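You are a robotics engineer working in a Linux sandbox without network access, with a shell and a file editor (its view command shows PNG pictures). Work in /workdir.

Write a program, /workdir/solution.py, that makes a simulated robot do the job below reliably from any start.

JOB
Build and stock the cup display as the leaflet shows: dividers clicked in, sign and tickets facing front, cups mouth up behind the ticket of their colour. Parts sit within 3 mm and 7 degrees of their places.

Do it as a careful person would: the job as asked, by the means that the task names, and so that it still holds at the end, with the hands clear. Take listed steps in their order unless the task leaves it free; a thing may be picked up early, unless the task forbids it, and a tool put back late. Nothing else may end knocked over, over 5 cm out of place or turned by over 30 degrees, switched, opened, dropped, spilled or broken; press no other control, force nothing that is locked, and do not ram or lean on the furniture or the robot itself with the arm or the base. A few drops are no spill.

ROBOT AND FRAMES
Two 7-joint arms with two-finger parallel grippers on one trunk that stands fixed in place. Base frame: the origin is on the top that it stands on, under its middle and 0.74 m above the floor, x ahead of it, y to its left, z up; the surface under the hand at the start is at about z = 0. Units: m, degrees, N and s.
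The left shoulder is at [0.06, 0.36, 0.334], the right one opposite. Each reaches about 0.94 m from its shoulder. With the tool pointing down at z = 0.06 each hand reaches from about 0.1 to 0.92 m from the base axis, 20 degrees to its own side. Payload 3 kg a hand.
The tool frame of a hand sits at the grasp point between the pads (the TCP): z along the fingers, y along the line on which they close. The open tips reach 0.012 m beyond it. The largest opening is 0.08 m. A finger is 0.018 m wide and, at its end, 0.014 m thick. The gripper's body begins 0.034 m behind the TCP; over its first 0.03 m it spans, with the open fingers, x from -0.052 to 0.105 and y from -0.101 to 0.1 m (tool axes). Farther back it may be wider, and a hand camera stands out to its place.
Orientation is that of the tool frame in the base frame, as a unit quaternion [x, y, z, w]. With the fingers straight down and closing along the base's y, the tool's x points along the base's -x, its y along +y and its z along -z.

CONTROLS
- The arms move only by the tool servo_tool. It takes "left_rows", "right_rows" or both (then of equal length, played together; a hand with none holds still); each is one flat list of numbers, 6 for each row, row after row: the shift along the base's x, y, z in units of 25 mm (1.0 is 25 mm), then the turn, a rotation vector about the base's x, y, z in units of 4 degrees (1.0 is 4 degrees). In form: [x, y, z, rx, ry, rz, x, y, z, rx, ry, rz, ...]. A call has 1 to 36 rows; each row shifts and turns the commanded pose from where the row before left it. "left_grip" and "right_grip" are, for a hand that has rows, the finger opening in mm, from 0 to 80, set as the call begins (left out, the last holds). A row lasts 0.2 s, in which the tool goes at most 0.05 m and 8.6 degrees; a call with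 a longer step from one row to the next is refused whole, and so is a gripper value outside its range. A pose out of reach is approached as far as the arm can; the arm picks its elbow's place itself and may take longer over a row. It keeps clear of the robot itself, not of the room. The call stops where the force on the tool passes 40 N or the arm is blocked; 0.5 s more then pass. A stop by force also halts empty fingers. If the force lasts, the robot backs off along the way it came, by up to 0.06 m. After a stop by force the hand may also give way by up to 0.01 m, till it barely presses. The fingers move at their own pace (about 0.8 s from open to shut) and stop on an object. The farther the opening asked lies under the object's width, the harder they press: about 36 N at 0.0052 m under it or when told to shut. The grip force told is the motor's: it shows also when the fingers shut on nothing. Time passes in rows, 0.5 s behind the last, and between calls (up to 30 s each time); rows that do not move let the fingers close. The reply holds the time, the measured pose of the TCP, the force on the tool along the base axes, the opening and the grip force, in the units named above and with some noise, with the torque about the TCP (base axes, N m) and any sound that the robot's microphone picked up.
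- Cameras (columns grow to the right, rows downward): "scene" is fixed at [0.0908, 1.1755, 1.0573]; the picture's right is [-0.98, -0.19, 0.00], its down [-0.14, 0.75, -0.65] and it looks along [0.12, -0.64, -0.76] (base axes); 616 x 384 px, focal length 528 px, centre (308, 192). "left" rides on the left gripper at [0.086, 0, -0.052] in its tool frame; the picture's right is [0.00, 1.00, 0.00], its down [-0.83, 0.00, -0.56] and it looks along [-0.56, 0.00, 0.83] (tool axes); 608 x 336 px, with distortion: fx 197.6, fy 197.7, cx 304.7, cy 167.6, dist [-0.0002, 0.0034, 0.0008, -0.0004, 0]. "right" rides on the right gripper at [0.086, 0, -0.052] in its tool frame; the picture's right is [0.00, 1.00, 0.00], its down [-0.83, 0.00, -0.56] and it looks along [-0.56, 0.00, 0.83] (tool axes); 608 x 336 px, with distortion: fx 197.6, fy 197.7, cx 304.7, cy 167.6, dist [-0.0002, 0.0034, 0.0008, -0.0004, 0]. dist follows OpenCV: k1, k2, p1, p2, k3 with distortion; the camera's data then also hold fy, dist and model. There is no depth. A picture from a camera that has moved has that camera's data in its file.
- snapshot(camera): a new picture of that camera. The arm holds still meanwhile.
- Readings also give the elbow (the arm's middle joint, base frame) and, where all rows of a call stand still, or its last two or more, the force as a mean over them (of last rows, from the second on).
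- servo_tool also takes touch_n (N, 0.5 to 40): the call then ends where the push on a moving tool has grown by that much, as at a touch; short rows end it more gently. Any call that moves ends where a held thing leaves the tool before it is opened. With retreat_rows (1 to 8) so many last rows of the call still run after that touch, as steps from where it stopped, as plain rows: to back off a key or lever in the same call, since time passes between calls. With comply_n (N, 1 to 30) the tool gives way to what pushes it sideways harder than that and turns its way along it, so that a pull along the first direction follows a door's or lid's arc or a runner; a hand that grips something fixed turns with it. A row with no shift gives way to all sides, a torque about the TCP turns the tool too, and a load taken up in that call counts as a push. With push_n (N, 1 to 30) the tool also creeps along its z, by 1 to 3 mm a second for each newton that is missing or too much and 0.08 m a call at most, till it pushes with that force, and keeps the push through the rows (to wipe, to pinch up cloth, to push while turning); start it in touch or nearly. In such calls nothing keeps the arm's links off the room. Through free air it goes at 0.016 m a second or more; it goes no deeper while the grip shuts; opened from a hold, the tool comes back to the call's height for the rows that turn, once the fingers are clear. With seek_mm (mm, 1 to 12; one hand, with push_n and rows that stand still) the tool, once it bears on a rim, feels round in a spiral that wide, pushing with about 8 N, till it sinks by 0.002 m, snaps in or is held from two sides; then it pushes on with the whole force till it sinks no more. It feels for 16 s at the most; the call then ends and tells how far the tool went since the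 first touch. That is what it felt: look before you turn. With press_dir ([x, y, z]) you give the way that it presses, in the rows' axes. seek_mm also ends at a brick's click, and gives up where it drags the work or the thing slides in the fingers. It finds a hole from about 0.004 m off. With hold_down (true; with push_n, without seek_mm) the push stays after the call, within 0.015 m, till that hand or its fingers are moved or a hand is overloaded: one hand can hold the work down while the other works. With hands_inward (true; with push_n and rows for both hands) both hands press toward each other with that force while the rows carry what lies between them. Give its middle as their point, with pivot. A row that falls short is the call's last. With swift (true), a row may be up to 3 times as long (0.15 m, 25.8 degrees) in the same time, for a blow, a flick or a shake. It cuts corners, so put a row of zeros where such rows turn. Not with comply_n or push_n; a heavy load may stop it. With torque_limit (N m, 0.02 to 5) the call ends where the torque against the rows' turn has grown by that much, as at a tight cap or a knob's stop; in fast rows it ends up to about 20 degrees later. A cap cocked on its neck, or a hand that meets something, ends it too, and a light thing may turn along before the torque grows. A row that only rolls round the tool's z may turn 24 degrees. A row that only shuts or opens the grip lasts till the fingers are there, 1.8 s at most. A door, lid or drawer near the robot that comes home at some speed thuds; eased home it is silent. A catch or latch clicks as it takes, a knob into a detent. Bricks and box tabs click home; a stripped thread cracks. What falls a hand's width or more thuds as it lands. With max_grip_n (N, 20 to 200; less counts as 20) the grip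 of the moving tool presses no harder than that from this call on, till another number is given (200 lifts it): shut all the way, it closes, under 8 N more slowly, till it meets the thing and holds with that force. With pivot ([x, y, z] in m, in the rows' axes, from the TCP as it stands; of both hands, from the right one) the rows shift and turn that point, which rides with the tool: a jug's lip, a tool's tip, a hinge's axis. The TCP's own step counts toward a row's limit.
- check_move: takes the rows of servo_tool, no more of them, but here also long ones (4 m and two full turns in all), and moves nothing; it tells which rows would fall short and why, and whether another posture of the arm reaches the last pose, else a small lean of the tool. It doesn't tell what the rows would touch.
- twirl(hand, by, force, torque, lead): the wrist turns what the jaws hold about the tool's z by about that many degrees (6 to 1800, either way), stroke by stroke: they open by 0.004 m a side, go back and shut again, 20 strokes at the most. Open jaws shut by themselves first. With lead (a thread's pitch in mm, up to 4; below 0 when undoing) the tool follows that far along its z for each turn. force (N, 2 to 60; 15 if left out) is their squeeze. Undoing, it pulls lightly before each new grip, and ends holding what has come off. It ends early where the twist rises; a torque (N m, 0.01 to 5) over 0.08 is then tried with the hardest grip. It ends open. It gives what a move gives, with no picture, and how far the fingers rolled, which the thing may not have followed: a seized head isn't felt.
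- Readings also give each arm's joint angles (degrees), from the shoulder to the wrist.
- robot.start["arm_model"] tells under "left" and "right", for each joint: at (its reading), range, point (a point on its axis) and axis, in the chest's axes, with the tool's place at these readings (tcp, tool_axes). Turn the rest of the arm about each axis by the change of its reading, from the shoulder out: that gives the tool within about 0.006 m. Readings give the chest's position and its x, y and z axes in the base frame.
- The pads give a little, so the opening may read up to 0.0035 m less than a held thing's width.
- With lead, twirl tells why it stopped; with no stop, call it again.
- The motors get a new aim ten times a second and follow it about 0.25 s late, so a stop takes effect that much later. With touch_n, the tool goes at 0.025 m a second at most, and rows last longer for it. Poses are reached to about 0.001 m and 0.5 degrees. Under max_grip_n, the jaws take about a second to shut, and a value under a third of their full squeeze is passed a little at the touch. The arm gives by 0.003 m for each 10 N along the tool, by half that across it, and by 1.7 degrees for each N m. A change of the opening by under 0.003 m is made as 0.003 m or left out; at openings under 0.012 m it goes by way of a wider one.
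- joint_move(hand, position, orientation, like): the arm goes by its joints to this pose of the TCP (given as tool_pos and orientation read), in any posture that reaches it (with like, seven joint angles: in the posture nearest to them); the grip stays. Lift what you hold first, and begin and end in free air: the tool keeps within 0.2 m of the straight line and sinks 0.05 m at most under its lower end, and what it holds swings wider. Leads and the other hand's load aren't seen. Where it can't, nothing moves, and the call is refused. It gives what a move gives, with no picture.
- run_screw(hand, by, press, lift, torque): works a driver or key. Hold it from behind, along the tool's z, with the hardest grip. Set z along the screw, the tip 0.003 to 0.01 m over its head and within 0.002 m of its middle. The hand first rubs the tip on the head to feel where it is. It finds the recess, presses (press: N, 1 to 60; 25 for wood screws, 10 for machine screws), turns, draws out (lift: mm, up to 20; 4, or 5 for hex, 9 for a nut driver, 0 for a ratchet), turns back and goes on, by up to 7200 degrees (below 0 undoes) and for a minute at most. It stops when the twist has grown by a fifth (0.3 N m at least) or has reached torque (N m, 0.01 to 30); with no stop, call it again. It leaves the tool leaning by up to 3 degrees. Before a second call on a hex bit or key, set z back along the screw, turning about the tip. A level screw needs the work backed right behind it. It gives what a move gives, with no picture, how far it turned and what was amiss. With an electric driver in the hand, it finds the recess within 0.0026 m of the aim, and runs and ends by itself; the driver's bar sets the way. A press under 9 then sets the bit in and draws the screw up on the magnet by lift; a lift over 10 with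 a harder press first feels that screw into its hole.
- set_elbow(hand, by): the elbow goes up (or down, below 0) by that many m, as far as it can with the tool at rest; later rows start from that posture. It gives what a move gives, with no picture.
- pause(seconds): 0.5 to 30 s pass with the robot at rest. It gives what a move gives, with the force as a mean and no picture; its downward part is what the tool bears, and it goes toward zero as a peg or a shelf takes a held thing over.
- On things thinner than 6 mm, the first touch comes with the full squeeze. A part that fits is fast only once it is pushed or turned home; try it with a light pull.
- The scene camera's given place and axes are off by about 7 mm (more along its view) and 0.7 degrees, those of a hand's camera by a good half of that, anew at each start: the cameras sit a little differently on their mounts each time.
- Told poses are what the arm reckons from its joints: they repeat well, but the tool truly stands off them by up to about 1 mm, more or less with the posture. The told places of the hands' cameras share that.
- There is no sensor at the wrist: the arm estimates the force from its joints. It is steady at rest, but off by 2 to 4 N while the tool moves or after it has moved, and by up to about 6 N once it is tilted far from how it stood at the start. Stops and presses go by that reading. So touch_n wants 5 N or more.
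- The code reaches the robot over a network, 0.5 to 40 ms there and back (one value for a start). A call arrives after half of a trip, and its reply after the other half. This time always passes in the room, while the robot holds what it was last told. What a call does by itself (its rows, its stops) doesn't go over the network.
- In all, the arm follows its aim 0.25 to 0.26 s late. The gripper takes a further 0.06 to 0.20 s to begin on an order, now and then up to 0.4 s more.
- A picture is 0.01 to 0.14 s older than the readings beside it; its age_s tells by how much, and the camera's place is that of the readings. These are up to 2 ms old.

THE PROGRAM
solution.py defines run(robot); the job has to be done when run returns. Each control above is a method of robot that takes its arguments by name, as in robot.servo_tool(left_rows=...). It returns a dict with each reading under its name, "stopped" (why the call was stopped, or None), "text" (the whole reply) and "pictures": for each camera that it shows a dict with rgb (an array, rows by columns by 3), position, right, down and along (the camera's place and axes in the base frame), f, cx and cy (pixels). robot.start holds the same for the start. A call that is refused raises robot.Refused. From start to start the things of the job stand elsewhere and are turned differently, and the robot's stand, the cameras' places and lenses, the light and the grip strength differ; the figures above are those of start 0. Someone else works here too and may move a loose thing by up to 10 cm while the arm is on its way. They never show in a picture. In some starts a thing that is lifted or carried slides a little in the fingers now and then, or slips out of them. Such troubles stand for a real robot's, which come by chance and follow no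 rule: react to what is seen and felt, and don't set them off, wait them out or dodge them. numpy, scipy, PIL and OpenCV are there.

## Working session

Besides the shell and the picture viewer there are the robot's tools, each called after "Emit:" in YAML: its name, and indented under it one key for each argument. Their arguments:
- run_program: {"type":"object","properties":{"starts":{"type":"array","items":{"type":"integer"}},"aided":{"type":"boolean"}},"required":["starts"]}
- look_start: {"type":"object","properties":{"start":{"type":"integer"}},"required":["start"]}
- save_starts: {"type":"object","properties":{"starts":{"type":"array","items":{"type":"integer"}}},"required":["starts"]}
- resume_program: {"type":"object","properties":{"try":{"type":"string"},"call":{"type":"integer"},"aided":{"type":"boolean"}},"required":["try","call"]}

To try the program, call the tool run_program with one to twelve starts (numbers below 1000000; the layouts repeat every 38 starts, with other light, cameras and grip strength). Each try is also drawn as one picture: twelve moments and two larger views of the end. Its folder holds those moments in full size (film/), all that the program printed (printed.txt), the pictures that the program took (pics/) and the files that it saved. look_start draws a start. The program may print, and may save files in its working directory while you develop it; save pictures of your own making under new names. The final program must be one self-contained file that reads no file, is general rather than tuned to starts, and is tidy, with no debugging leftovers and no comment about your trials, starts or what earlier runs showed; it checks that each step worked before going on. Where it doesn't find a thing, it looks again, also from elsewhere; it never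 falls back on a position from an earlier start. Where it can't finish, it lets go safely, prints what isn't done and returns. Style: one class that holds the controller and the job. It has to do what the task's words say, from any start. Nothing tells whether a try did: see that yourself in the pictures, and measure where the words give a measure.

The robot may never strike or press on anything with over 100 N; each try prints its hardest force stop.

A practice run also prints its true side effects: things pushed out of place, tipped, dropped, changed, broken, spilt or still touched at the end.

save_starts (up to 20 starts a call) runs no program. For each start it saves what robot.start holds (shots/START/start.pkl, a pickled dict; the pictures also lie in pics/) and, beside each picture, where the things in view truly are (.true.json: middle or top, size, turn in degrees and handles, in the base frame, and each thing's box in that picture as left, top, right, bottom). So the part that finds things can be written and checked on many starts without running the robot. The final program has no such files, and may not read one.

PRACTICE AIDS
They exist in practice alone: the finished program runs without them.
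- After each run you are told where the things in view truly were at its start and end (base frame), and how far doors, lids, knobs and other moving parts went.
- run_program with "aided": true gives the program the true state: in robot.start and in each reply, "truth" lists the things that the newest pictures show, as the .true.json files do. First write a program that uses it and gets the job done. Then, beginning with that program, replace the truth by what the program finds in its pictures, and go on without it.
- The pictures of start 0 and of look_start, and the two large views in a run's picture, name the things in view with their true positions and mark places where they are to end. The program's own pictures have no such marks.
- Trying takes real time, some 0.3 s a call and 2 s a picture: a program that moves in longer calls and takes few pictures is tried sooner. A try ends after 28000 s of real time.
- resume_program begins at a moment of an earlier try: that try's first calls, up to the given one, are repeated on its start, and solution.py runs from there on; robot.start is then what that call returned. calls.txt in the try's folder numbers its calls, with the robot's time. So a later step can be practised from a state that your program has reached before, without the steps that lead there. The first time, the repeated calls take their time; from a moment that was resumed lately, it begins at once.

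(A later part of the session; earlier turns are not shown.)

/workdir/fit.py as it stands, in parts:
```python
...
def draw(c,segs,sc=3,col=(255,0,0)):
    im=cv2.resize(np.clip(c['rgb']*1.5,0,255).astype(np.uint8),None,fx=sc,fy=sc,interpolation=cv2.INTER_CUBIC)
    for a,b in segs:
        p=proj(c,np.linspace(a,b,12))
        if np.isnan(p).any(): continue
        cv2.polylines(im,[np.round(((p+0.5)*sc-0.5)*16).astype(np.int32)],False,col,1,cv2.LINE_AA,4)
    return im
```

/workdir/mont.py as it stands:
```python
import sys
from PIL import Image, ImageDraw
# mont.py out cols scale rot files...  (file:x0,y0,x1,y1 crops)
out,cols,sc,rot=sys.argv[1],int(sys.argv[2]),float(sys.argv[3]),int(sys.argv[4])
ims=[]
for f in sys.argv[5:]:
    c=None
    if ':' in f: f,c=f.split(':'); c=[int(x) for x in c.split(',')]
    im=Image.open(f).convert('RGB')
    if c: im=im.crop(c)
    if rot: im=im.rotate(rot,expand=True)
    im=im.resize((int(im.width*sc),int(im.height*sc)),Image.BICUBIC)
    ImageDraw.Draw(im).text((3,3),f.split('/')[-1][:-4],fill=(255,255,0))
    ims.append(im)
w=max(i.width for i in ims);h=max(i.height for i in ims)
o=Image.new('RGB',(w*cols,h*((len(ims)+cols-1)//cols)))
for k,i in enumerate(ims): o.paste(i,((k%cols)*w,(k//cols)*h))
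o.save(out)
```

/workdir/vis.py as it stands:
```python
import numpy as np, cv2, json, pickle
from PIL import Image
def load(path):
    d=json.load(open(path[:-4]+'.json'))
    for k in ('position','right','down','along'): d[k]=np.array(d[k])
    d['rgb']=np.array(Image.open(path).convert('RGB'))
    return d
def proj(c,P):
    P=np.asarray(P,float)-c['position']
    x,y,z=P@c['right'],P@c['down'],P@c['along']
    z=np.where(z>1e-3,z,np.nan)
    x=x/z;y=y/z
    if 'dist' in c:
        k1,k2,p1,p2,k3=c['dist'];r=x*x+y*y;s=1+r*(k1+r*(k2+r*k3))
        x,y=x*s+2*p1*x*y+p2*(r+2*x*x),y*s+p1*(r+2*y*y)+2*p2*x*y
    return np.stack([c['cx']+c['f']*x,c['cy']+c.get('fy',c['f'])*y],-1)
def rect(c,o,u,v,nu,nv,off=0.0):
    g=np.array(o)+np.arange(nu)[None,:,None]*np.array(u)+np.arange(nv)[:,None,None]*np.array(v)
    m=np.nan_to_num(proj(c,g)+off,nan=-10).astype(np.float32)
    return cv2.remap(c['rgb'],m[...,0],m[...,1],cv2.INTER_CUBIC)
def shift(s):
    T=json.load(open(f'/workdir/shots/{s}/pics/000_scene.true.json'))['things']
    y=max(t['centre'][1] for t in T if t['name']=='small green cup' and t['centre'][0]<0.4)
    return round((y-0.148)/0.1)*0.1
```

View /workdir/tmp/a.png

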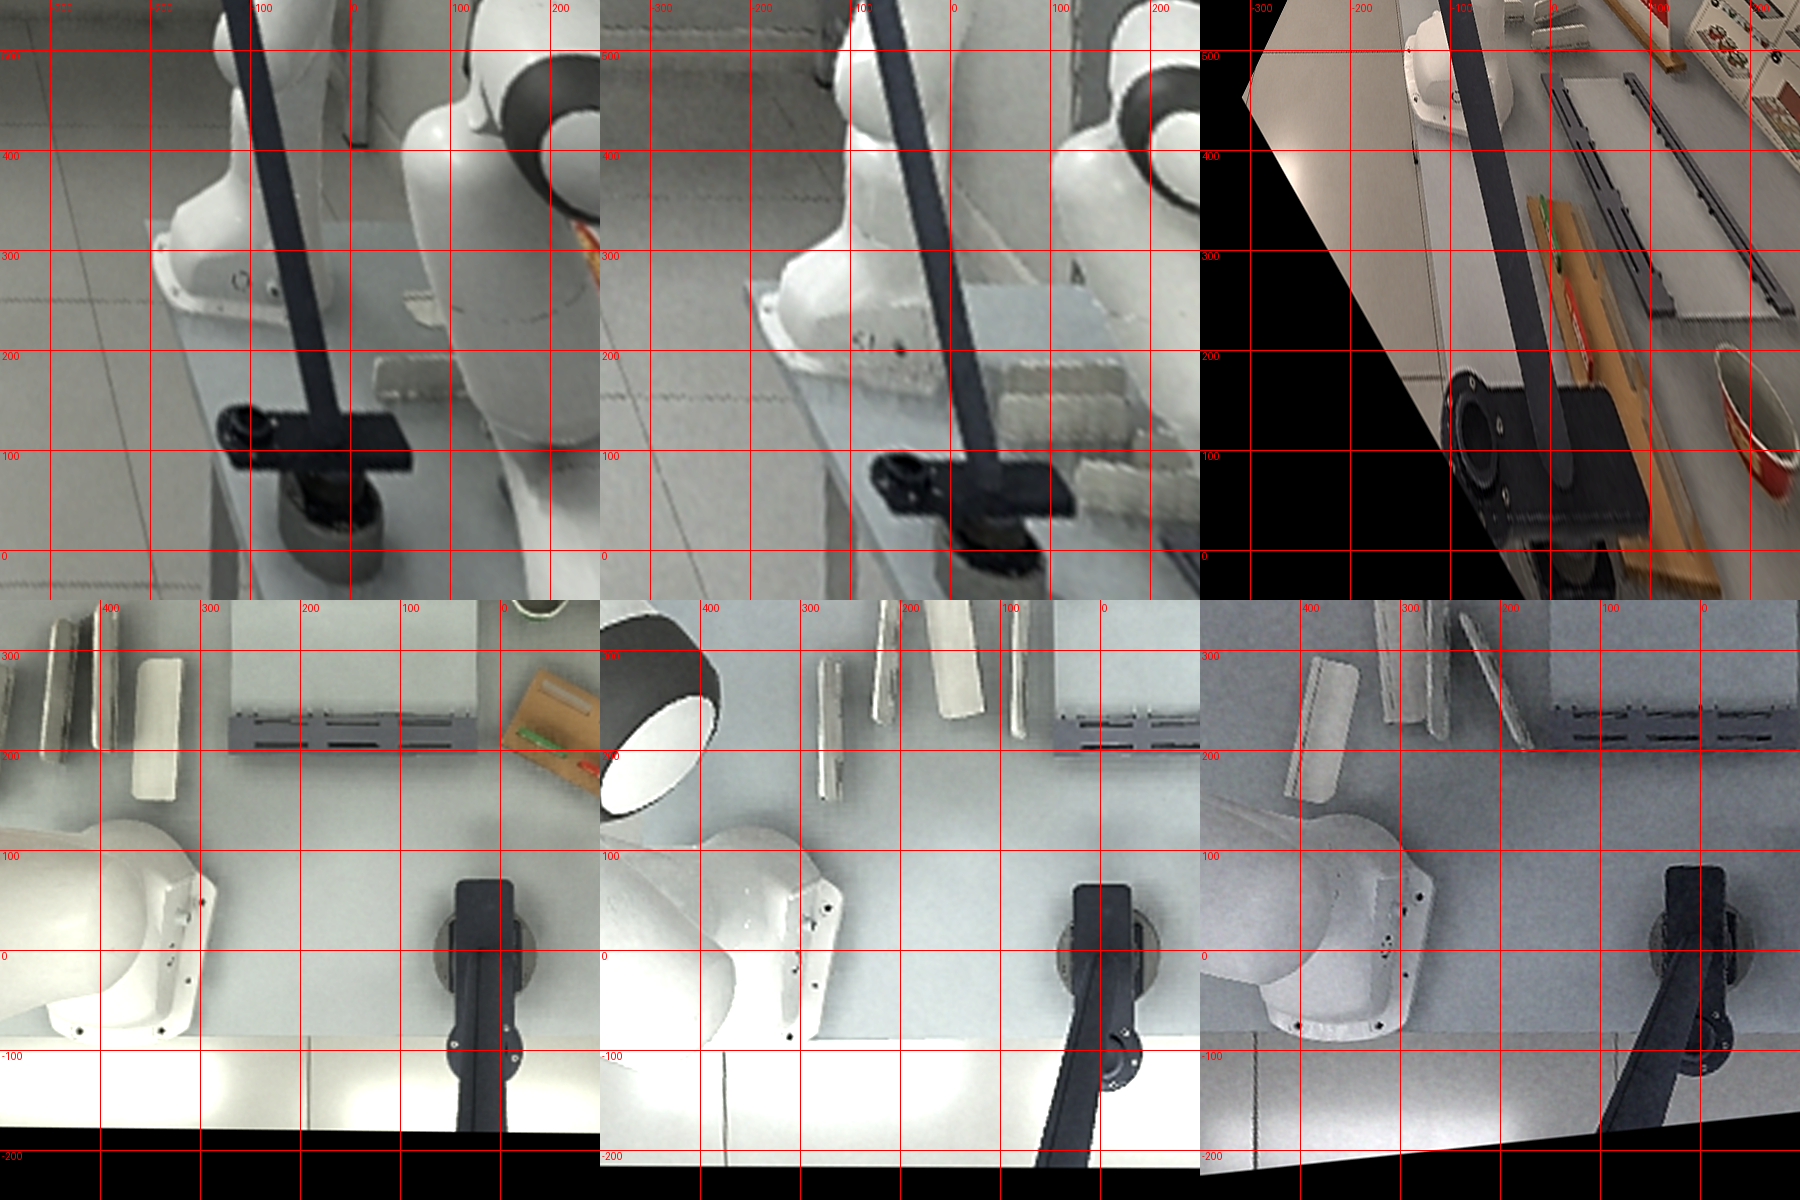

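```bash
cd /workdir
cat > kin.py <<'E'
import numpy as np
from scipy.spatial.transform import Rotation as Rot
DH=[(0,0.333,0),(0,0,-90),(0,0.316,90),(0.0825,0,90),(-0.0825,0.384,-90),(0,0,90),(0.088,0,90)]
SIGN={'right':np.array([1,1,1,-1,1,-1,1.]),'left':np.array([-1,1,-1,-1,-1,-1,-1.])}
ZERO={'right':np.array([0,0,0,0,0,180,45.]),'left':np.array([0,0,0,0,0,180,-45.])}
LO=np.radians([-164,-99,-164,-174,-164,1,-164.]);HI=np.radians([164,99,164,-6,164,213,164.])
BASE={'left':np.array([0.06,0.36,0.001]),'right':np.array([0.06,-0.36,0.001])}
def toq(h,r): return np.radians(SIGN[h]*np.array(r)+ZERO[h])
def tor(h,q): return (np.degrees(q)-ZERO[h])*SIGN[h]
MOUNT={'right':np.radians(45+180),'left':np.radians(-45+180)}
def fk(h,q):
    q=np.atleast_2d(q);n=len(q)
    R=np.tile(np.eye(3),(n,1,1));p=np.tile(BASE[h],(n,1));Rs=[];ps=[]
    for (a,d,al),t in zip(DH+[(0,0.207,0)],list(q.T)+[np.full(n,-MOUNT[h])]):
        x,y,z=R[:,:,0],R[:,:,1],R[:,:,2]
        if al>0:y,z=z,-y
        elif al<0:y,z=-z,y
        p=p+a*x+d*z;c,s=np.cos(t)[:,None],np.sin(t)[:,None]
        R=np.stack([c*x+s*y,c*y-s*x,z],2);Rs.append(R);ps.append(p)
    return np.stack(Rs,1),np.stack(ps,1)
def dot(a,b): return (a*b).sum(-1)
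def ik(h,p,R,q7):
    "p (n,3), R (n,3,3), q7 (n,) -> (n,4,7), nan where invalid"
    z7=R[:,:,2];a=(q7-MOUNT[h])[:,None]
    x6=np.cos(a)*R[:,:,0]-np.sin(a)*R[:,:,1];y6=-z7;z6=np.cross(x6,y6)
    v=BASE[h]+[0,0,0.333]-(p-0.207*z7-0.088*x6)
    d2=dot(v,v);u,f=np.hypot(0.316,0.0825),np.hypot(0.384,0.0825)
    with np.errstate(invalid='ignore'):
        q4=np.arccos((u*u+f*f-d2)/(2*u*f))-np.pi-np.arctan2(0.0825,0.316)-np.arctan2(0.0825,0.384)
        c4,s4=np.cos(q4),np.sin(q4)
        ax=0.0825-0.0825*c4-0.316*s4; az=-0.384+0.0825*s4-0.316*c4
        vx,vy,vz=dot(v,x6),dot(v,y6),dot(v,z6)
        half=np.arccos(az/np.hypot(vx,vy))
    out=[]
    for sg in (1,-1):
        q6=(np.arctan2(vx,vy)+sg*half+0.5)%(2*np.pi)-0.5
        c,s=np.cos(q6)[:,None],np.sin(q6)[:,None]
        z5=s*x6+c*y6;x5=c*x6-s*y6;y5=-z6
        q5=np.arctan2(-dot(v,y5)*np.sign(ax),dot(v,x5)*np.sign(ax))
        x4=np.cos(q5)[:,None]*x5-np.sin(q5)[:,None]*y5
        x3=c4[:,None]*x4-s4[:,None]*z5;z3=s4[:,None]*x4+c4[:,None]*z5
        for side in (1,-1):
            q2=side*np.arccos(np.clip(z3[:,2],-1,1));q1=np.arctan2(side*z3[:,1],side*z3[:,0])
            z2=np.stack([-np.sin(q1),np.cos(q1),0*q1],1);x2=np.cross(z2,z3)
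            out.append(np.stack([q1,q2,np.arctan2(dot(x3,z2),dot(x3,x2)),q4,q5,q6,q7],1))
    return np.stack(out,1)
SPH=[(0,0,-.08,0,.06),(0,0,-.03,0,.06),(0,0,0,-.12,.06),(0,0,0,-.17,.06),(0,0,-.025,-.07,.06),
(1,0,0,.03,.06),(1,0,0,.08,.06),(1,0,-.12,0,.06),(1,0,-.17,0,.06),(1,0,-.07,.025,.06),
(2,0,0,-.06,.05),(2,0,0,-.1,.06),(2,.08,.06,0,.055),(2,.08,.02,0,.055),(2,.04,.03,-.035,.055),
(3,0,0,.02,.055),(3,0,0,.06,.055),(3,-.08,.095,0,.06),(3,-.08,.06,0,.055),(3,-.04,.035,.03,.055),
(4,0,.055,0,.052),(4,0,.075,0,.052),(4,0,0,-.22,.06),(4,0,.05,-.18,.05),(4,0,.075,-.14,.035),(4,0,.082,-.11,.033),(4,0,.087,-.08,.033),(4,0,.09,-.05,.035),
(5,0,0,0,.055),(5,.088,.035,0,.05),(5,.088,-.01,0,.05),(5,.045,0,0,.05),
(6,0,0,.08,.048),(6,.045,.045,.083,.028)]
SPH=np.array(SPH)
def spheres(h,q):
    R,p=fk(h,q);i=SPH[:,0].astype(int)
    return p[:,i]+np.einsum('nkij,kj->nki',R[:,i],SPH[:,1:4])
E
python3 - <<'E'
from kin import *
from fit import *
import pickle
for s in (0,5,28):
    d=pickle.load(open(f'shots/{s}/start.pkl','rb'))
    for h in ('left','right'):
        q=toq(h,d['arm_model'][h]['at']);R,p=fk(h,q)
        print(h,np.round((p[0,-1]-d[h+'_tool_pos'])*1000,1),Rot.from_matrix(R[0,-1]).as_quat().round(3))
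        print(np.degrees(ik(h,p[:,-1],R[:,-1],q[6:7])[0]).round(1).tolist(),np.degrees(q).round(1))
rng=np.random.default_rng(0);q=rng.uniform(LO,HI,(2000,7));q[:,3]=np.minimum(q[:,3],-0.5);R,p=fk('left',q);S=ik('left',p[:,-1],R[:,-1],q[:,6]);print(np.nanmin(np.abs(S-q[:,None]).max(2),1).max())
ims=[]
for s in (27,15,2,32):
    d=pickle.load(open(f'shots/{s}/start.pkl','rb'));c=d['pictures']['scene'];im=draw(c,[],1.5).copy()
    for h in ('left','right'):
        C=spheres(h,toq(h,d[h+'_joint angles']))[0]
        for x,r in zip(C,SPH[:,4]):
            z=(x-c['position'])@c['along']
            if z>0.1: u=proj(c,x)*1.5;cv2.circle(im,(int(u[0]),int(u[1])),int(r*c['f']/z*1.5),(255,0,0),1,cv2.LINE_AA)
    ims.append(im)
Image.fromarray(np.vstack([np.hstack(ims[:2]),np.hstack(ims[2:])])).save('tmp/a.png')
E
```

```text
left [ 0.2 -0.2 -0.1] [-0.     1.     0.    -0.001]
[[20.8, 136.2, -179.9, -142.0, -179.9, -5.9, -24.2], [-159.2, -136.2, 0.1, -142.0, -179.9, -5.9, -24.2], [-158.8, 24.8, 179.6, -142.0, -0.1, 117.1, -24.2], [21.2, -24.8, -0.4, -142.0, -0.1, 117.1, -24.2]] [ 2.120e+01 -2.490e+01 -4.000e-01 -1.420e+02 -1.000e-01  1.171e+02
 -2.420e+01]
right [-0.  -0.2 -0. ] [0. 1. 0. 0.]
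[[38.2, 122.5, 179.4, -96.7, -178.8, 25.8, 84.6], [-141.8, -122.5, -0.6, -96.7, -178.8, 25.8, 84.6], [35.2, 15.9, 4.1, -96.7, -1.2, 112.6, 84.6], [-144.8, -15.9, -175.9, -96.7, -1.2, 112.6, 84.6]] [ 35.2  15.9   4.1 -96.7  -1.2 112.6  84.6]
left [ 0.1  0.1 -0.1] [ 0.001  1.     0.    -0.001]
[[-4.8, 144.2, -180.0, -130.4, -180.0, 13.7, -49.7], [175.2, -144.2, 0.0, -130.4, -180.0, 13.7, -49.7], [176.5, 2.1, 178.7, -130.4, -0.0, 128.2, -49.7], [-3.5, -2.1, -1.3, -130.4, -0.0, 128.2, -49.7]] [  -3.5   -2.1   -1.3 -130.4   -0.   128.2  -49.7]
right [-0.   0.   0.1] [ 0.  1. -0.  0.]
[[21.3, 130.8, 179.8, -114.6, -179.6, 16.3, 66.8], [-158.7, -130.8, -0.2, -114.6, -179.6, 16.3, 66.8], [16.6, 3.6, 4.9, -114.6, -0.4, 118.2, 66.8], [-163.4, -3.6, -175.1, -114.6, -0.4, 118.2, 66.8]] [  16.6    3.6    4.9 -114.6   -0.4  118.2   66.8]
left [ 0.  -0.3 -0.1] [-0.  1. -0.  0.]
[[-37.3, 129.8, -178.3, -100.8, 177.3, 29.1, -85.9], [142.7, -129.8, 1.7, -100.8, 177.3, 29.1, -85.9], [-32.5, 18.7, -7.4, -100.8, 2.7, 119.4, -85.9], [147.5, -18.7, 172.6, -100.8, 2.7, 119.4, -85.9]] [ -32.5   18.7   -7.4 -100.8    2.7  119.4  -85.9]
right [ 0.  -0.3 -0. ] [ 0.001  1.     0.001 -0.001]
[[-26.5, 150.7, 180.0, -153.8, 179.2, -3.2, 17.8], [153.5, -150.7, -0.0, -153.8, 179.2, -3.2, 17.8], [152.0, 26.5, -178.7, -153.8, 0.8, 127.1, 17.8], [-28.0, -26.5, 1.3, -153.8, 0.8, 127.1, 17.8]] [ -28.   -26.5    1.3 -153.8    0.8  127.2   17.8]
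4.460432023734029e-12
```

View /workdir/tmp/a.png

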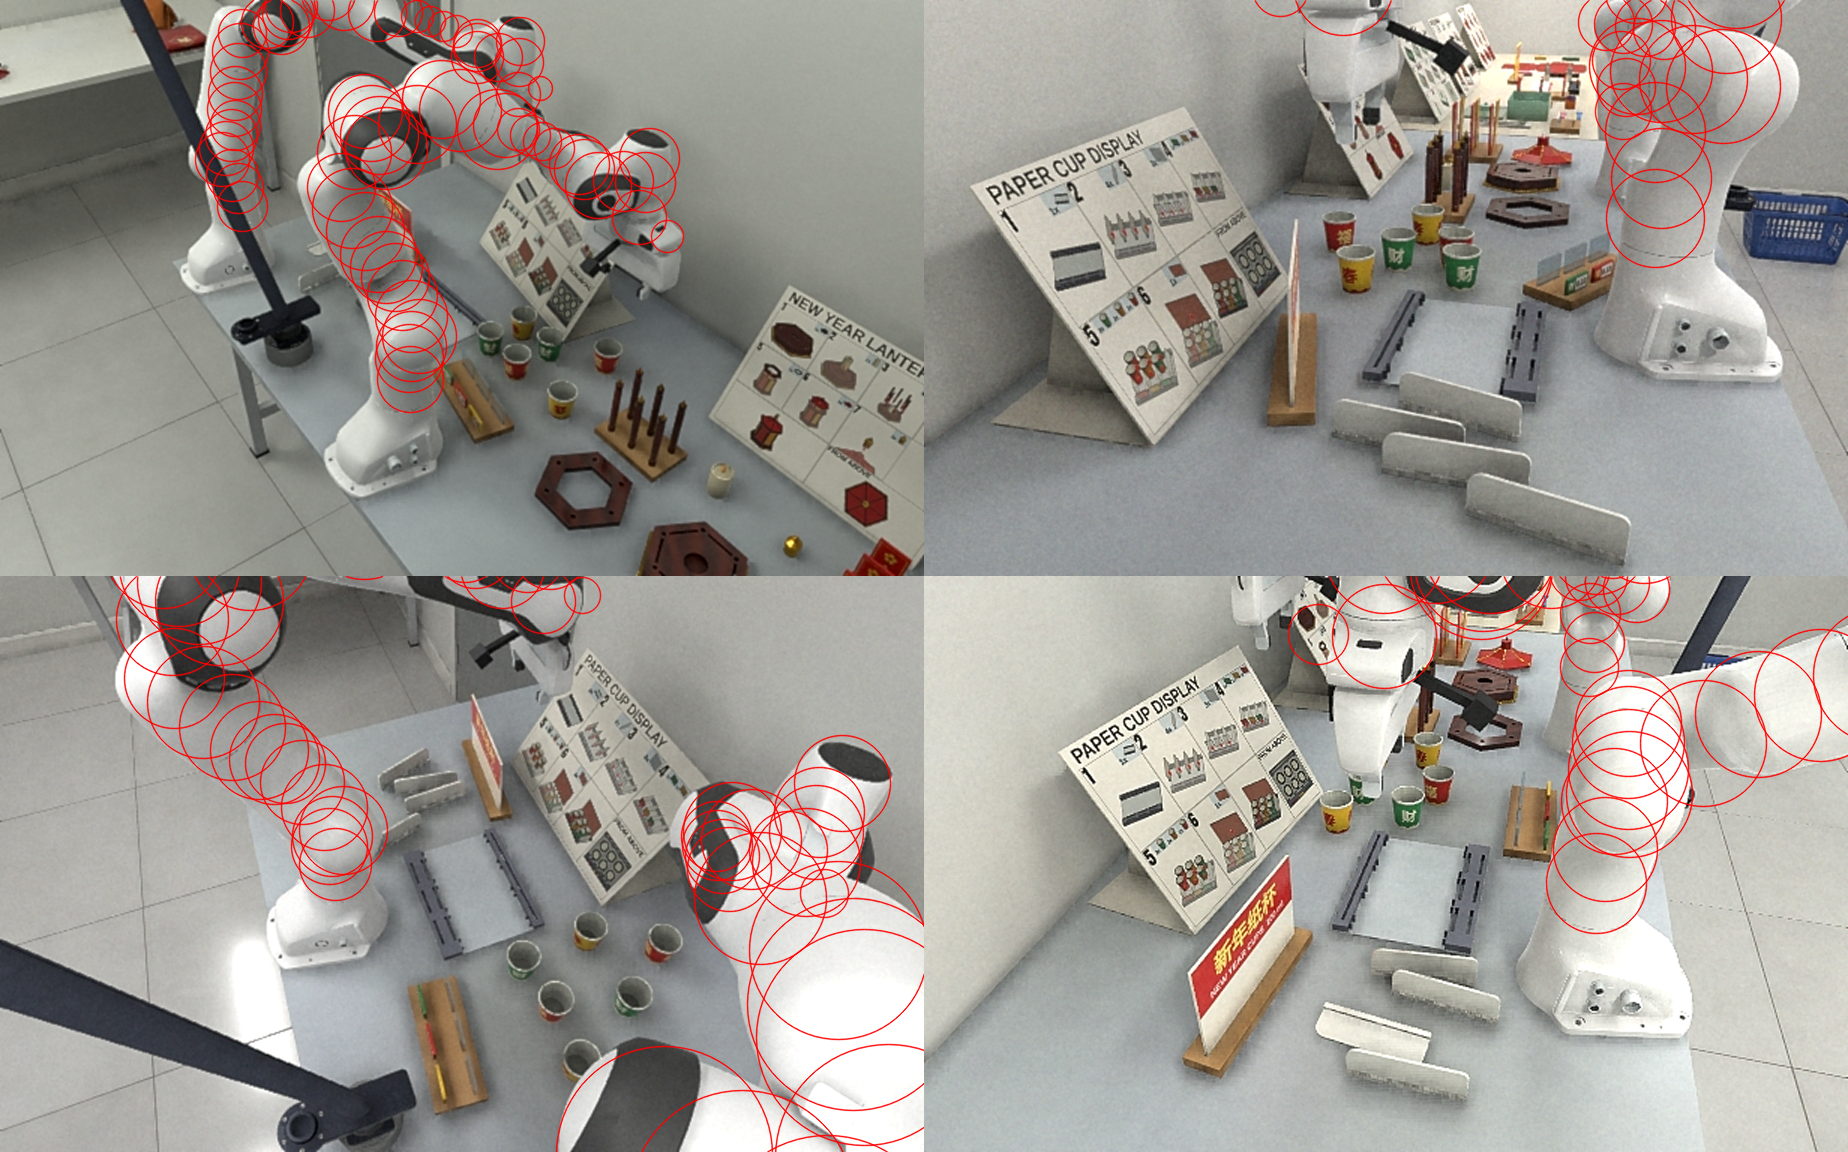

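```bash
cd /workdir
cat > base.py <<'E'
import numpy as np, json, pickle
from scipy.spatial.transform import Rotation as Rot
np.set_printoptions(suppress=True,linewidth=200)
DOWN=Rot.from_quat([0,1,0,0])
def rz(a): return Rot.from_euler('z',a,degrees=True)
def ry(a): return Rot.from_euler('y',a,degrees=True)
def rx(a): return Rot.from_euler('x',a,degrees=True)
CAM=np.array([0.086,0,-0.052]); ALONG=np.array([-0.56,0,0.828])
STD=set('time_s chest position chest axes'.split())
class B:
    def __init__(s,robot):
        s.r=robot; s.st=robot.start; s.cmd={h:s.pose(h) for h in ('left','right')}
    def pose(s,h): return np.array(s.st[h+'_tool_pos']),Rot.from_quat(s.st[h+'_orientation'])
    def show(s,h,tag=''):
        p1,R1=s.pose(h);p,R=s.cmd[h]
        extra=[l for l in s.st['text'].split('\n') if not l.startswith(('left_','right_','time_s','chest','left joints','right joints'))]
        print(tag,h[0],np.round(p1*1000,1),'e',np.round((p1-p)*1000,1),(R1*R.inv()).as_rotvec(degrees=True).round(1),'F',s.st[h+'_ft_force'],'T',s.st[h+'_wrist_torque'],'w',round(s.st[h+'_width']*1000,1),s.st[h+'_grasp_force'],s.st['stopped'] or '',extra or '')
    def go(s,h,p,R=None,grip=None,step=0.045,still=0,tag='',**kw):
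        p0,R0=s.cmd[h]; R=R0 if R is None else R; p=np.array(p,float);d=p-p0; rv=(R*R0.inv()).as_rotvec(degrees=True)
        n=int(min(36-still,max(1,np.ceil(np.linalg.norm(d)/step),np.ceil(np.linalg.norm(rv)/8))))
        row=list(d/n/0.025)+list(rv/n/4)
        a={h+'_rows':[float(x) for x in row*n+[0]*6*still]}
        if grip is not None: a[h+'_grip']=grip
        s.st=s.r.servo_tool(**a,**kw); s.cmd[h]=(p,R); s.show(h,tag)
        if s.st['stopped'] or 'push_n' in kw: s.cmd[h]=s.pose(h)
        return s.st
    def rel(s,h,d,**kw): return s.go(h,s.cmd[h][0]+np.array(d)/1000,**kw)
    def grip(s,h,w,**kw): return s.rel(h,[0,0,0],grip=w,tag='grip',**kw)
    def snap(s,h): s.r.snapshot(camera=h)
    def look(s,h,target,dist,R):
        c=np.array(target)-R.apply(ALONG)*dist
        s.go(h,c-R.apply(CAM),R); s.snap(h)
E
cat > ex3.py <<'E'
def run(robot):
    b=B(robot);h='left'
    b.go(h,[0.308,0.137,0.2],rz(4)*DOWN,grip=22)
    b.st=robot.pause(seconds=0.5);b.show(h,'pause')
    b.st=robot.pause(seconds=2);b.show(h,'pause')
    b.go(h,[0.308,0.137,0.08]);b.snap(h)
    b.go(h,[0.308,0.137,0.036],still=2)
    b.grip(h,0);b.snap(h)
    b.go(h,[0.308,0.137,0.12])
    b.go(h,[0.30,-0.035,0.12],DOWN);b.snap(h)
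    b.go('right',[0.33,-0.3,0.25],rz(90)*DOWN)
    b.go('right',[0.30,-0.25,0.16],rz(90)*ry(-30)*DOWN);b.snap('right')
    b.go(h,[0.30,-0.035,0.062],still=2);b.snap(h);b.snap('right')
    for k in range(30):
        b.rel(h,[0,0,-1],still=2)
        if b.st['left_ft_force'][2]>32 or b.st['stopped']: break
    b.snap(h);b.snap('right')
    b.go(h,b.pose(h)[0]+[0,0,0.001],still=2)
    b.grip(h,20)
    b.rel(h,[0,0,100]);b.snap(h);b.snap('right')
E
cat base.py ex3.py > solution.py
```

```text
(no output)
```

Emit:
run_program:
  starts: [4]

```text
start 4: the program ran to its end; ended at 50 s after 50 calls; force stops 0; side effects: none; picture: runs/006_start4/film.png
truly, at the start (base frame, m): front stop middle [0.239, -0.226, 0.03], turned -86.0 degrees; red price ticket middle [0.196, -0.297, 0.023], turned -86.0 degrees; small red cup middle [0.35, -0.29, 0.03], turned -90.0 degrees; small red cup middle [0.491, -0.394, 0.03], turned -87.0 degrees; front stop middle [0.244, -0.293, 0.03], turned -86.0 degrees; yellow price ticket middle [0.201, -0.365, 0.023], turned -86.0 degrees; small yellow cup middle [0.358, -0.396, 0.03], turned -70.0 degrees; small yellow cup middle [0.45, -0.177, 0.03], turned -83.0 degrees; front stop middle [0.249, -0.361, 0.03], turned -86.0 degrees; green price ticket middle [0.191, -0.229, 0.023], turned -86.0 degrees; small green cup middle [0.347, -0.203, 0.03], turned -37.0 degrees; small green cup middle [0.442, -0.29, 0.03], turned -65.0 degrees; header sign middle [0.429, 0.266, 0.08], turned -96.0 degrees; lane divider middle [0.274, 0.172, 0.023], turned -89.0 degrees; lane divider middle [0.256, 0.201, 0.023], turned -90.0 degrees; lane divider middle [0.308, 0.137, 0.023], turned -86.0 degrees
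truly, at the end (base frame, m): front stop middle [0.239, -0.226, 0.03], turned -86.0 degrees; red price ticket middle [0.196, -0.297, 0.023], turned -86.0 degrees; small red cup middle [0.35, -0.29, 0.03], turned -90.0 degrees; small red cup middle [0.491, -0.394, 0.03], turned -87.0 degrees; front stop middle [0.244, -0.293, 0.03], turned -86.0 degrees; yellow price ticket middle [0.201, -0.365, 0.023], turned -86.0 degrees; small yellow cup middle [0.358, -0.396, 0.03], turned -70.0 degrees; small yellow cup middle [0.45, -0.177, 0.03], turned -83.0 degrees; front stop middle [0.249, -0.361, 0.03], turned -86.0 degrees; green price ticket middle [0.191, -0.229, 0.023], turned -86.0 degrees; small green cup middle [0.347, -0.203, 0.03], turned -37.0 degrees; small green cup middle [0.442, -0.29, 0.03], turned -65.0 degrees; header sign middle [0.429, 0.266, 0.08], turned -96.0 degrees; lane divider middle [0.274, 0.172, 0.023], turned -89.0 degrees; lane divider middle [0.256, 0.201, 0.023], turned -90.0 degrees; lane divider middle [0.3, -0.036, 0.035], turned -90.0 degrees
  
 l [300.2 -35.4  54.5] e [ 0.2 -0.4  0.5] [-0.1  0.   0.1] F [1.3, 1.5, 2.1] T [-0.31, 0.09, -0.04] w 3.6 35.6  
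 l [300.3 -35.7  53.5] e [ 0.3 -0.7  0.5] [-0.1  0.2  0.1] F [2.2, 3.1, 2.8] T [-0.46, 0.24, 0.05] w 3.6 36.4  
 l [300.3 -35.9  53.4] e [ 0.3 -0.9  1.4] [-0.1  0.3  0.1] F [3.4, 3.2, 4.2] T [-0.45, 0.44, 0.02] w 3.6 35.7  
 l [300.4 -36.2  53.1] e [ 0.4 -1.2  2.1] [-0.1  0.5  0. ] F [3.7, 3.7, 6.1] T [-0.41, 0.52, -0.04] w 3.6 36.2  
 l [300.4 -36.4  52.6] e [ 0.4 -1.4  2.6] [-0.1  0.6  0. ] F [5.5, 4.7, 9.0] T [-0.44, 0.66, -0.08] w 3.6 35.9  
 l [300.7 -35.9  51.6] e [ 0.7 -0.9  2.6] [-0.2  0.6  0.1] F [3.6, 3.1, 9.0] T [-0.37, 0.53, 0.01] w 3.6 35.6  
 l [300.7 -36.2  51.3] e [ 0.7 -1.2  3.3] [-0.2  0.6  0. ] F [3.9, 3.8, 9.9] T [-0.36, 0.55, -0.18] w 3.6 35.6  
 l [301.  -36.6  50.5] e [ 1.  -1.6  3.5] [-0.2  0.7  0. ] F [3.8, 2.4, 10.4] T [-0.16, 0.47, -0.17] w 3.6 35.8  
 l [301.4 -36.5  48.9] e [ 1.4 -1.5  2.9] [-0.2  0.7  0.1] F [6.2, 2.7, 10.2] T [-0.34, 0.6, -0.18] w 3.6 35.2  
 l [300.8 -36.2  47.3] e [ 0.8 -1.2  2.3] [-0.2  0.7  0.2] F [5.1, 2.8, 9.4] T [-0.45, 0.51, -0.02] w 3.6 36.3  
 l [300.8 -36.2  47.3] e [ 0.8 -1.2  3.3] [-0.2  0.6  0.2] F [4.1, 3.3, 10.7] T [-0.45, 0.47, -0.03] w 3.6 36.3  
 l [300.8 -36.3  47.3] e [ 0.8 -1.3  4.3] [-0.2  0.6  0.2] F [3.4, 3.9, 13.2] T [-0.41, 0.48, -0.03] w 3.6 35.8  
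 l [300.8 -36.3  47.2] e [ 0.8 -1.3  5.2] [-0.2  0.2  0.1] F [2.5, 5.0, 17.0] T [-0.4, 0.55, -0.04] w 3.6 35.8  
 l [300.8 -36.4  47.2] e [ 0.8 -1.4  6.2] [-0.2  0.1  0.1] F [2.7, 5.8, 17.3] T [-0.41, 0.19, 0.04] w 3.6 36.2  
 l [300.8 -36.5  47.2] e [ 0.8 -1.5  7.2] [-0.2  0.   0.1] F [1.3, 7.3, 22.5] T [-0.39, 0.34, -0.06] w 3.6 36.3  
 l [300.8 -36.5  47.2] e [ 0.8 -1.5  8.2] [-0.2  0.   0.1] F [0.7, 5.6, 22.2] T [-0.39, 0.06, 0.04] w 3.6 36.3  
 l [300.9 -36.7  47.2] e [ 0.9 -1.7  9.2] [-0.2 -0.1  0.1] F [1.5, 8.9, 27.4] T [-0.34, 0.52, -0.04] w 3.6 36.4  
 l [300.9 -36.7  47.1] e [ 0.9 -1.7 10.1] [-0.3 -0.3  0.1] F [-0.3, 8.1, 29.3] T [-0.37, 0.49, -0.04] w 3.6 36.1  
 l [301.1 -36.7  47.1] e [ 1.1 -1.7 11.1] [-0.3 -0.3  0.1] F [-1.8, 9.2, 33.6] T [-0.35, 0.39, -0.06] w 3.6 35.6  
 l [301.1 -36.9  47.8] e [ 0.  -0.2 -0.3] [-0.1  0.   0.1] F [2.2, 3.3, 1.3] T [-0.48, 0.18, -0.03] w 3.6 36.0  
grip l [301.1 -36.9  47.8] e [ 0.  -0.2 -0.3] [-0.1  0.   0.1] F [2.3, 3.4, 1.5] T [-0.49, 0.18, -0.03] w 19.5 0.0  
 l [301.1 -37.2 147.9] e [ 0.  -0.5 -0.2] [-0.2  0.   0.1] F [1.9, 1.4, -0.3] T [-0.21, 0.14, -0.11] w 19.5 0.0
```

```bash
cd /workdir; R=$(ls -d runs/* | tail -1); cat $R/printed.txt | head -22;  python3 mont.py tmp/a.png 3 1 180 $(ls $R/pics/*.png | tail -n +4)
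```

```text
 l [307.2 136.4 199.9] e [-0.8 -0.6 -0.1] [-0.4 -0.4 -0.2] F [3.9, 1.2, 1.5] T [-0.14, 0.37, -0.09] w 21.4 0.0  
pause l [307.8 136.4 200. ] e [-0.2 -0.6  0. ] [-0.3 -0.1 -0.2] F [3.2, 1.4, 1.5] T [-0.18, 0.27, -0.09] w 21.4 0.1  
pause l [307.8 136.4 200. ] e [-0.2 -0.6  0. ] [-0.3 -0.1 -0.2] F [3.3, 1.6, 1.5] T [-0.19, 0.28, -0.09] w 21.4 0.1  
 l [307.7 136.6  80.4] e [-0.3 -0.4  0.4] [-0.   0.3 -0.1] F [2.9, 4.1, 1.9] T [-0.55, 0.22, 0.01] w 21.4 0.0  
 l [308.1 136.6  35.7] e [ 0.1 -0.4 -0.3] [-0.1 -0.  -0.1] F [2.4, 2.5, 0.9] T [-0.33, 0.31, -0.04] w 21.4 0.0  
grip l [308.1 136.6  35.6] e [ 0.1 -0.4 -0.4] [-0.1  0.1 -0.1] F [2.3, 2.5, 1.0] T [-0.32, 0.32, -0.04] w 3.6 36.0  
 l [307.2 135.9 119.7] e [-0.8 -1.1 -0.3] [ 0.   0.  -0.1] F [2.7, 3.9, -0.6] T [-0.4, 0.26, -0.06] w 3.6 36.3  
 l [300.1 -35.7 119.6] e [ 0.1 -0.7 -0.4] [-0.1  0.2  0.1] F [2.6, 1.9, 0.6] T [-0.31, 0.35, -0.05] w 3.6 35.5  
 r [ 329.5 -300.7  250. ] e [-0.5 -0.7  0. ] [-0.3 -0.2 -0.1] F [0.0, -1.0, 0.0] T [0.15, 0.0, 0.15] w 80.0 0.1  
 r [ 312.2 -270.2  195.7] e [ 12.2 -20.2  35.7] [-12.1  -0.    0.1] F [-1.3, -0.1, 0.1] T [0.01, -0.13, 0.01] w 80.0 0.1  ["right hand out of reach, approached as far as the arm can: row 3 (row 3: the arm would meet the robot's body; short by 0.016 m and 4.0 degrees)"]
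 l [300.  -35.5  62.1] e [ 0.  -0.5  0.1] [-0.1  0.   0.1] F [1.7, 2.1, 0.4] T [-0.32, 0.34, 0.05] w 3.6 35.7  
 l [300.1 -35.7  60.9] e [ 0.1 -0.7 -0.1] [-0.1  0.   0.1] F [2.6, 2.8, 1.2] T [-0.29, 0.27, -0.03] w 3.6 35.8  
 l [300.  -35.7  59.7] e [ 0.  -0.7 -0.3] [-0.1  0.   0.1] F [2.3, 2.1, 0.5] T [-0.25, 0.09, -0.07] w 3.6 36.2  
 l [300.2 -35.7  58.7] e [ 0.2 -0.7 -0.3] [-0.1  0.   0.1] F [3.9, 1.5, 0.1] T [-0.18, 0.28, -0.04] w 3.6 35.9  
 l [300.2 -35.5  57.9] e [ 0.2 -0.5 -0.1] [-0.1  0.   0.1] F [3.4, 0.7, -0.3] T [-0.17, 0.32, -0.04] w 3.6 36.3  
 l [300.3 -35.7  56.7] e [ 0.3 -0.7 -0.3] [-0.1  0.   0.1] F [1.1, 2.1, 0.9] T [-0.27, 0.1, -0.05] w 3.6 36.1  
 l [300.1 -35.6  55.7] e [ 0.1 -0.6 -0.3] [-0.1  0.   0.1] F [0.8, 2.1, 1.7] T [-0.34, 0.02, 0.02] w 3.6 36.3  
 l [300.2 -35.4  54.5] e [ 0.2 -0.4 -0.5] [-0.1  0.   0.1] F [1.1, 1.4, 2.1] T [-0.31, 0.07, -0.04] w 3.6 36.1  
 l [300.2 -35.4  54.5] e [ 0.2 -0.4  0.5] [-0.1  0.   0.1] F [1.3, 1.5, 2.1] T [-0.31, 0.09, -0.04] w 3.6 35.6  
 l [300.3 -35.7  53.5] e [ 0.3 -0.7  0.5] [-0.1  0.2  0.1] F [2.2, 3.1, 2.8] T [-0.46, 0.24, 0.05] w 3.6 36.4  
 l [300.3 -35.9  53.4] e [ 0.3 -0.9  1.4] [-0.1  0.3  0.1] F [3.4, 3.2, 4.2] T [-0.45, 0.44, 0.02] w 3.6 35.7  
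 l [300.4 -36.2  53.1] e [ 0.4 -1.2  2.1] [-0.1  0.5  0. ] F [3.7, 3.7, 6.1] T [-0.41, 0.52, -0.04] w 3.6 36.2  
```

View /workdir/tmp/a.png

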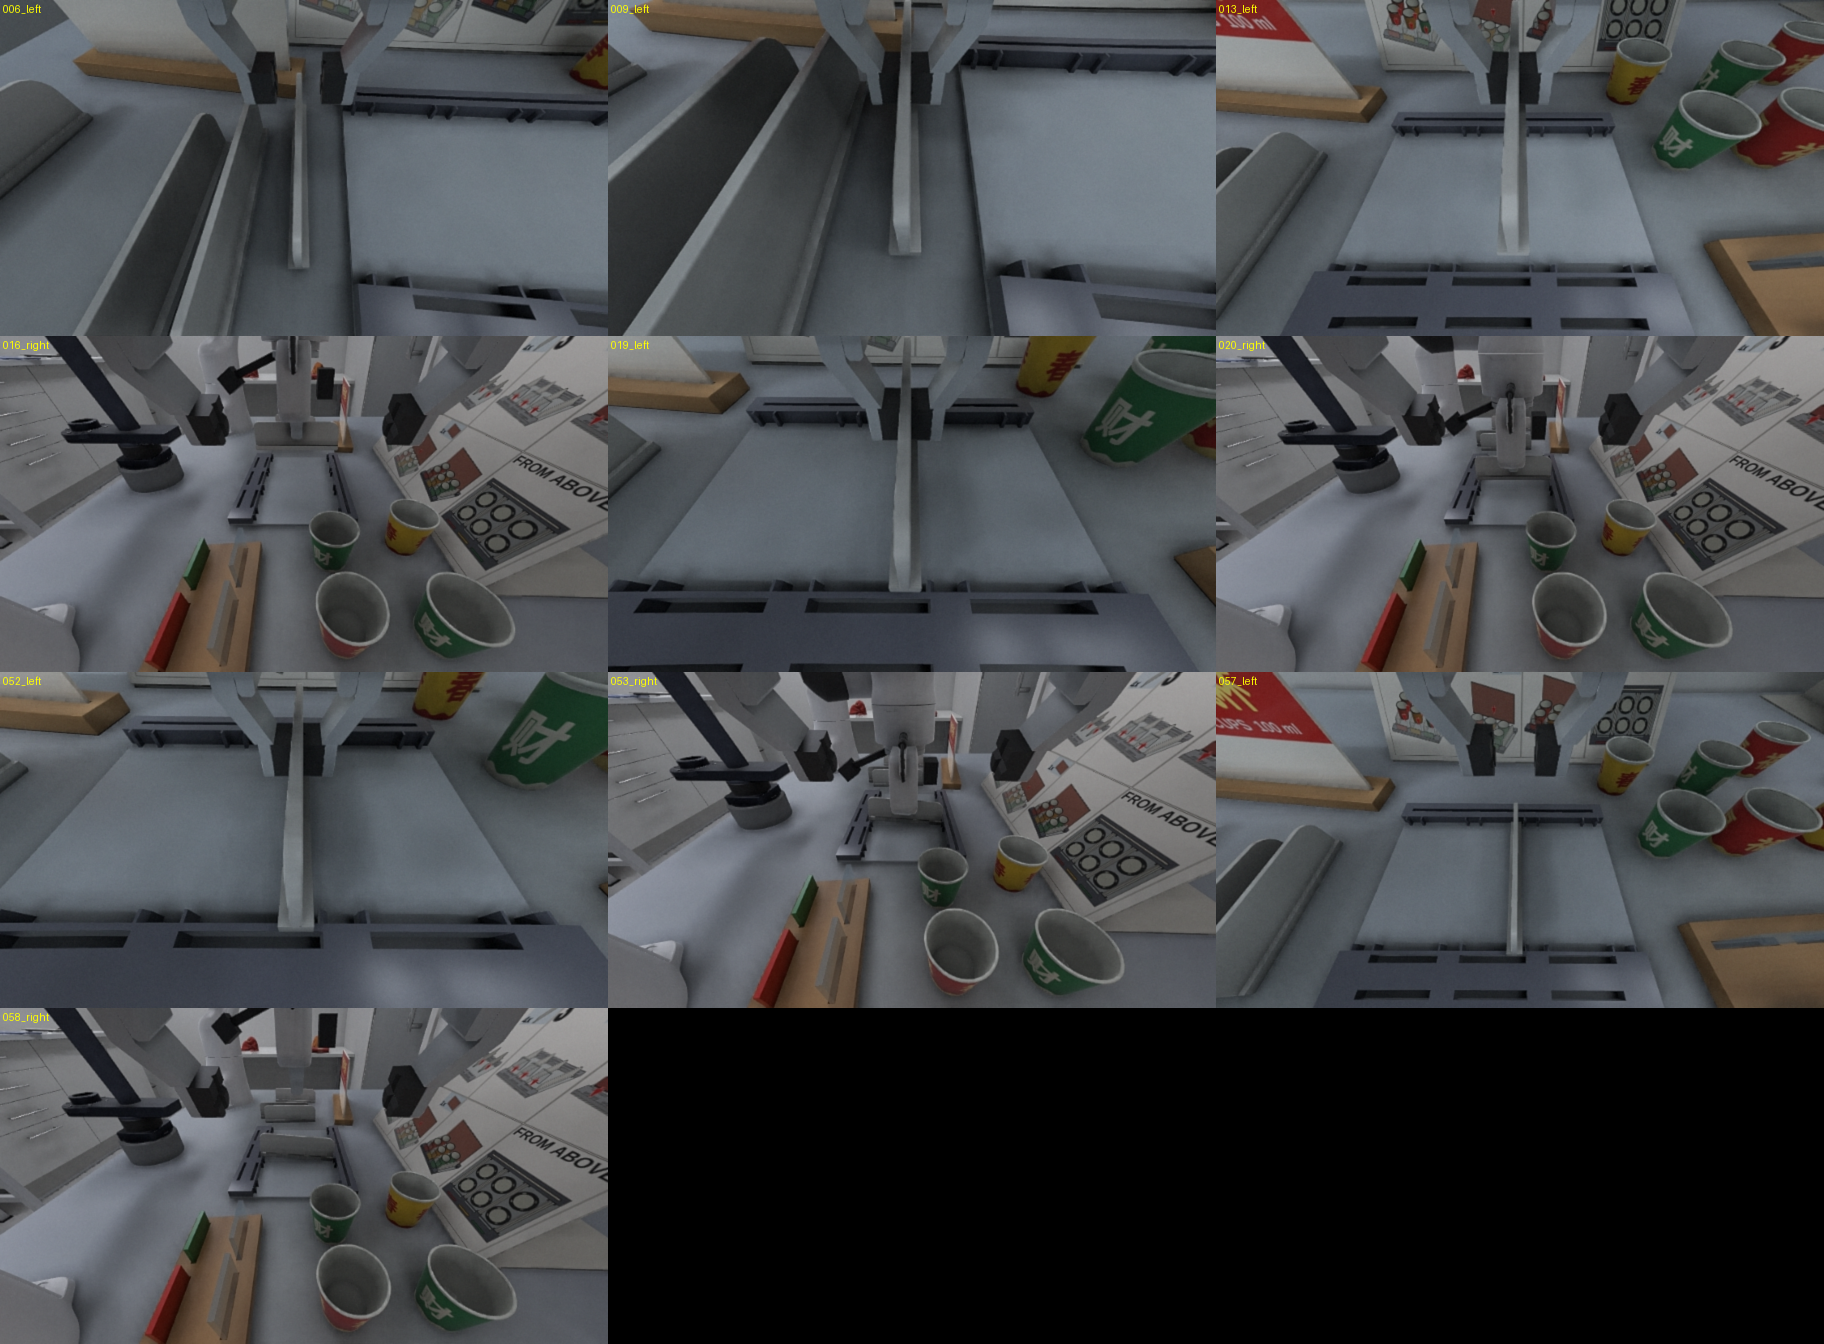

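```bash
cd /workdir
python3 - <<'E'
s=open('base.py').read()
s=s.replace("class B:","LOG=open('log.txt','w')\ndef print(*a): LOG.write(' '.join(str(x) for x in a)+'\\n'); LOG.flush()\nclass B:")
s=s.replace("'F',s.st[h+'_ft_force'],'T',s.st[h+'_wrist_torque'],'w',round(s.st[h+'_width']*1000,1),s.st[h+'_grasp_force']","'F',np.round(s.st[h+'_ft_force']).astype(int),'w',round(s.st[h+'_width']*1000,1)")
open('base.py','w').write(s)
E
cat > ex3.py <<'E'
def press(b,h,fmax=30,n=16,dz=2):
    for k in range(n):
        b.rel(h,[0,0,-dz],still=1)
        if b.st[h+'_ft_force'][2]>fmax or b.st['stopped']: break
def run(robot):
    b=B(robot);h='left';Y=-0.02
    for (x,y,a),(tx,ty) in (((.308,.137,4),(.3,Y-.105)),((.274,.172,1),(.3,Y-.035+.0025)),((.256,.201,0),(.302,Y+.035))):
        print('divider',tx,ty)
        b.go(h,[x,y,0.12],rz(a)*DOWN,grip=16)
        b.go(h,[x,y,0.038],still=2)
        b.grip(h,0)
        b.go(h,[x,y,0.12])
        b.go(h,[tx,ty,0.12],DOWN)
        b.go(h,[tx,ty,0.06],still=2);b.snap(h)
        press(b,h)
        b.go(h,b.pose(h)[0]+[0,0,0.001],still=2)
        b.grip(h,20)
        b.rel(h,[0,0,100]);b.snap(h)
    b.go(h,[0.4,0.25,0.3])
    h='right'
    b.go(h,[0.3,-0.3,0.25],rz(90)*DOWN)
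    for (x,y,z),(tx,ty) in (((.244,-.293,.05),(.2242,Y)),((.196,-.297,.038),(.2023,Y))):
        print('plate',tx,ty)
        b.go(h,[x,y,0.12],rz(94)*DOWN,grip=14)
        b.go(h,[x,y,z],still=2)
        b.grip(h,0);b.snap(h)
        b.rel(h,[0,0,8]);b.rel(h,[0,0,8])
        b.go(h,[x,y,0.12])
        b.go(h,[tx,ty,0.12],rz(90)*DOWN)
        b.go(h,[tx,ty,z+0.019],still=2);b.snap(h)
        press(b,h,15)
        b.go(h,b.pose(h)[0]+[0,0,0.001],still=2)
        b.grip(h,10)
        b.rel(h,[0,0,100]);b.snap(h)
    print('cup')
    b.go(h,[0.35,-0.29,0.15],DOWN,grip=10)
    b.go(h,[0.35,-0.29,0.055],still=2)
    for g in (16,20,24,28,32,38): b.grip(h,g);print(b.st['right_grasp_force'])
    b.snap(h)
    b.rel(h,[0,0,80]);b.snap(h)
    b.go(h,[0.335,Y-0.07,0.135]);b.snap(h)
    b.go(h,[0.335,Y-0.07,0.066]);press(b,h,8,8)
    b.grip(h,10)
    b.rel(h,[0,0,100]);b.snap(h)
E
cat base.py ex3.py > solution.py
```

```text
(no output)
```

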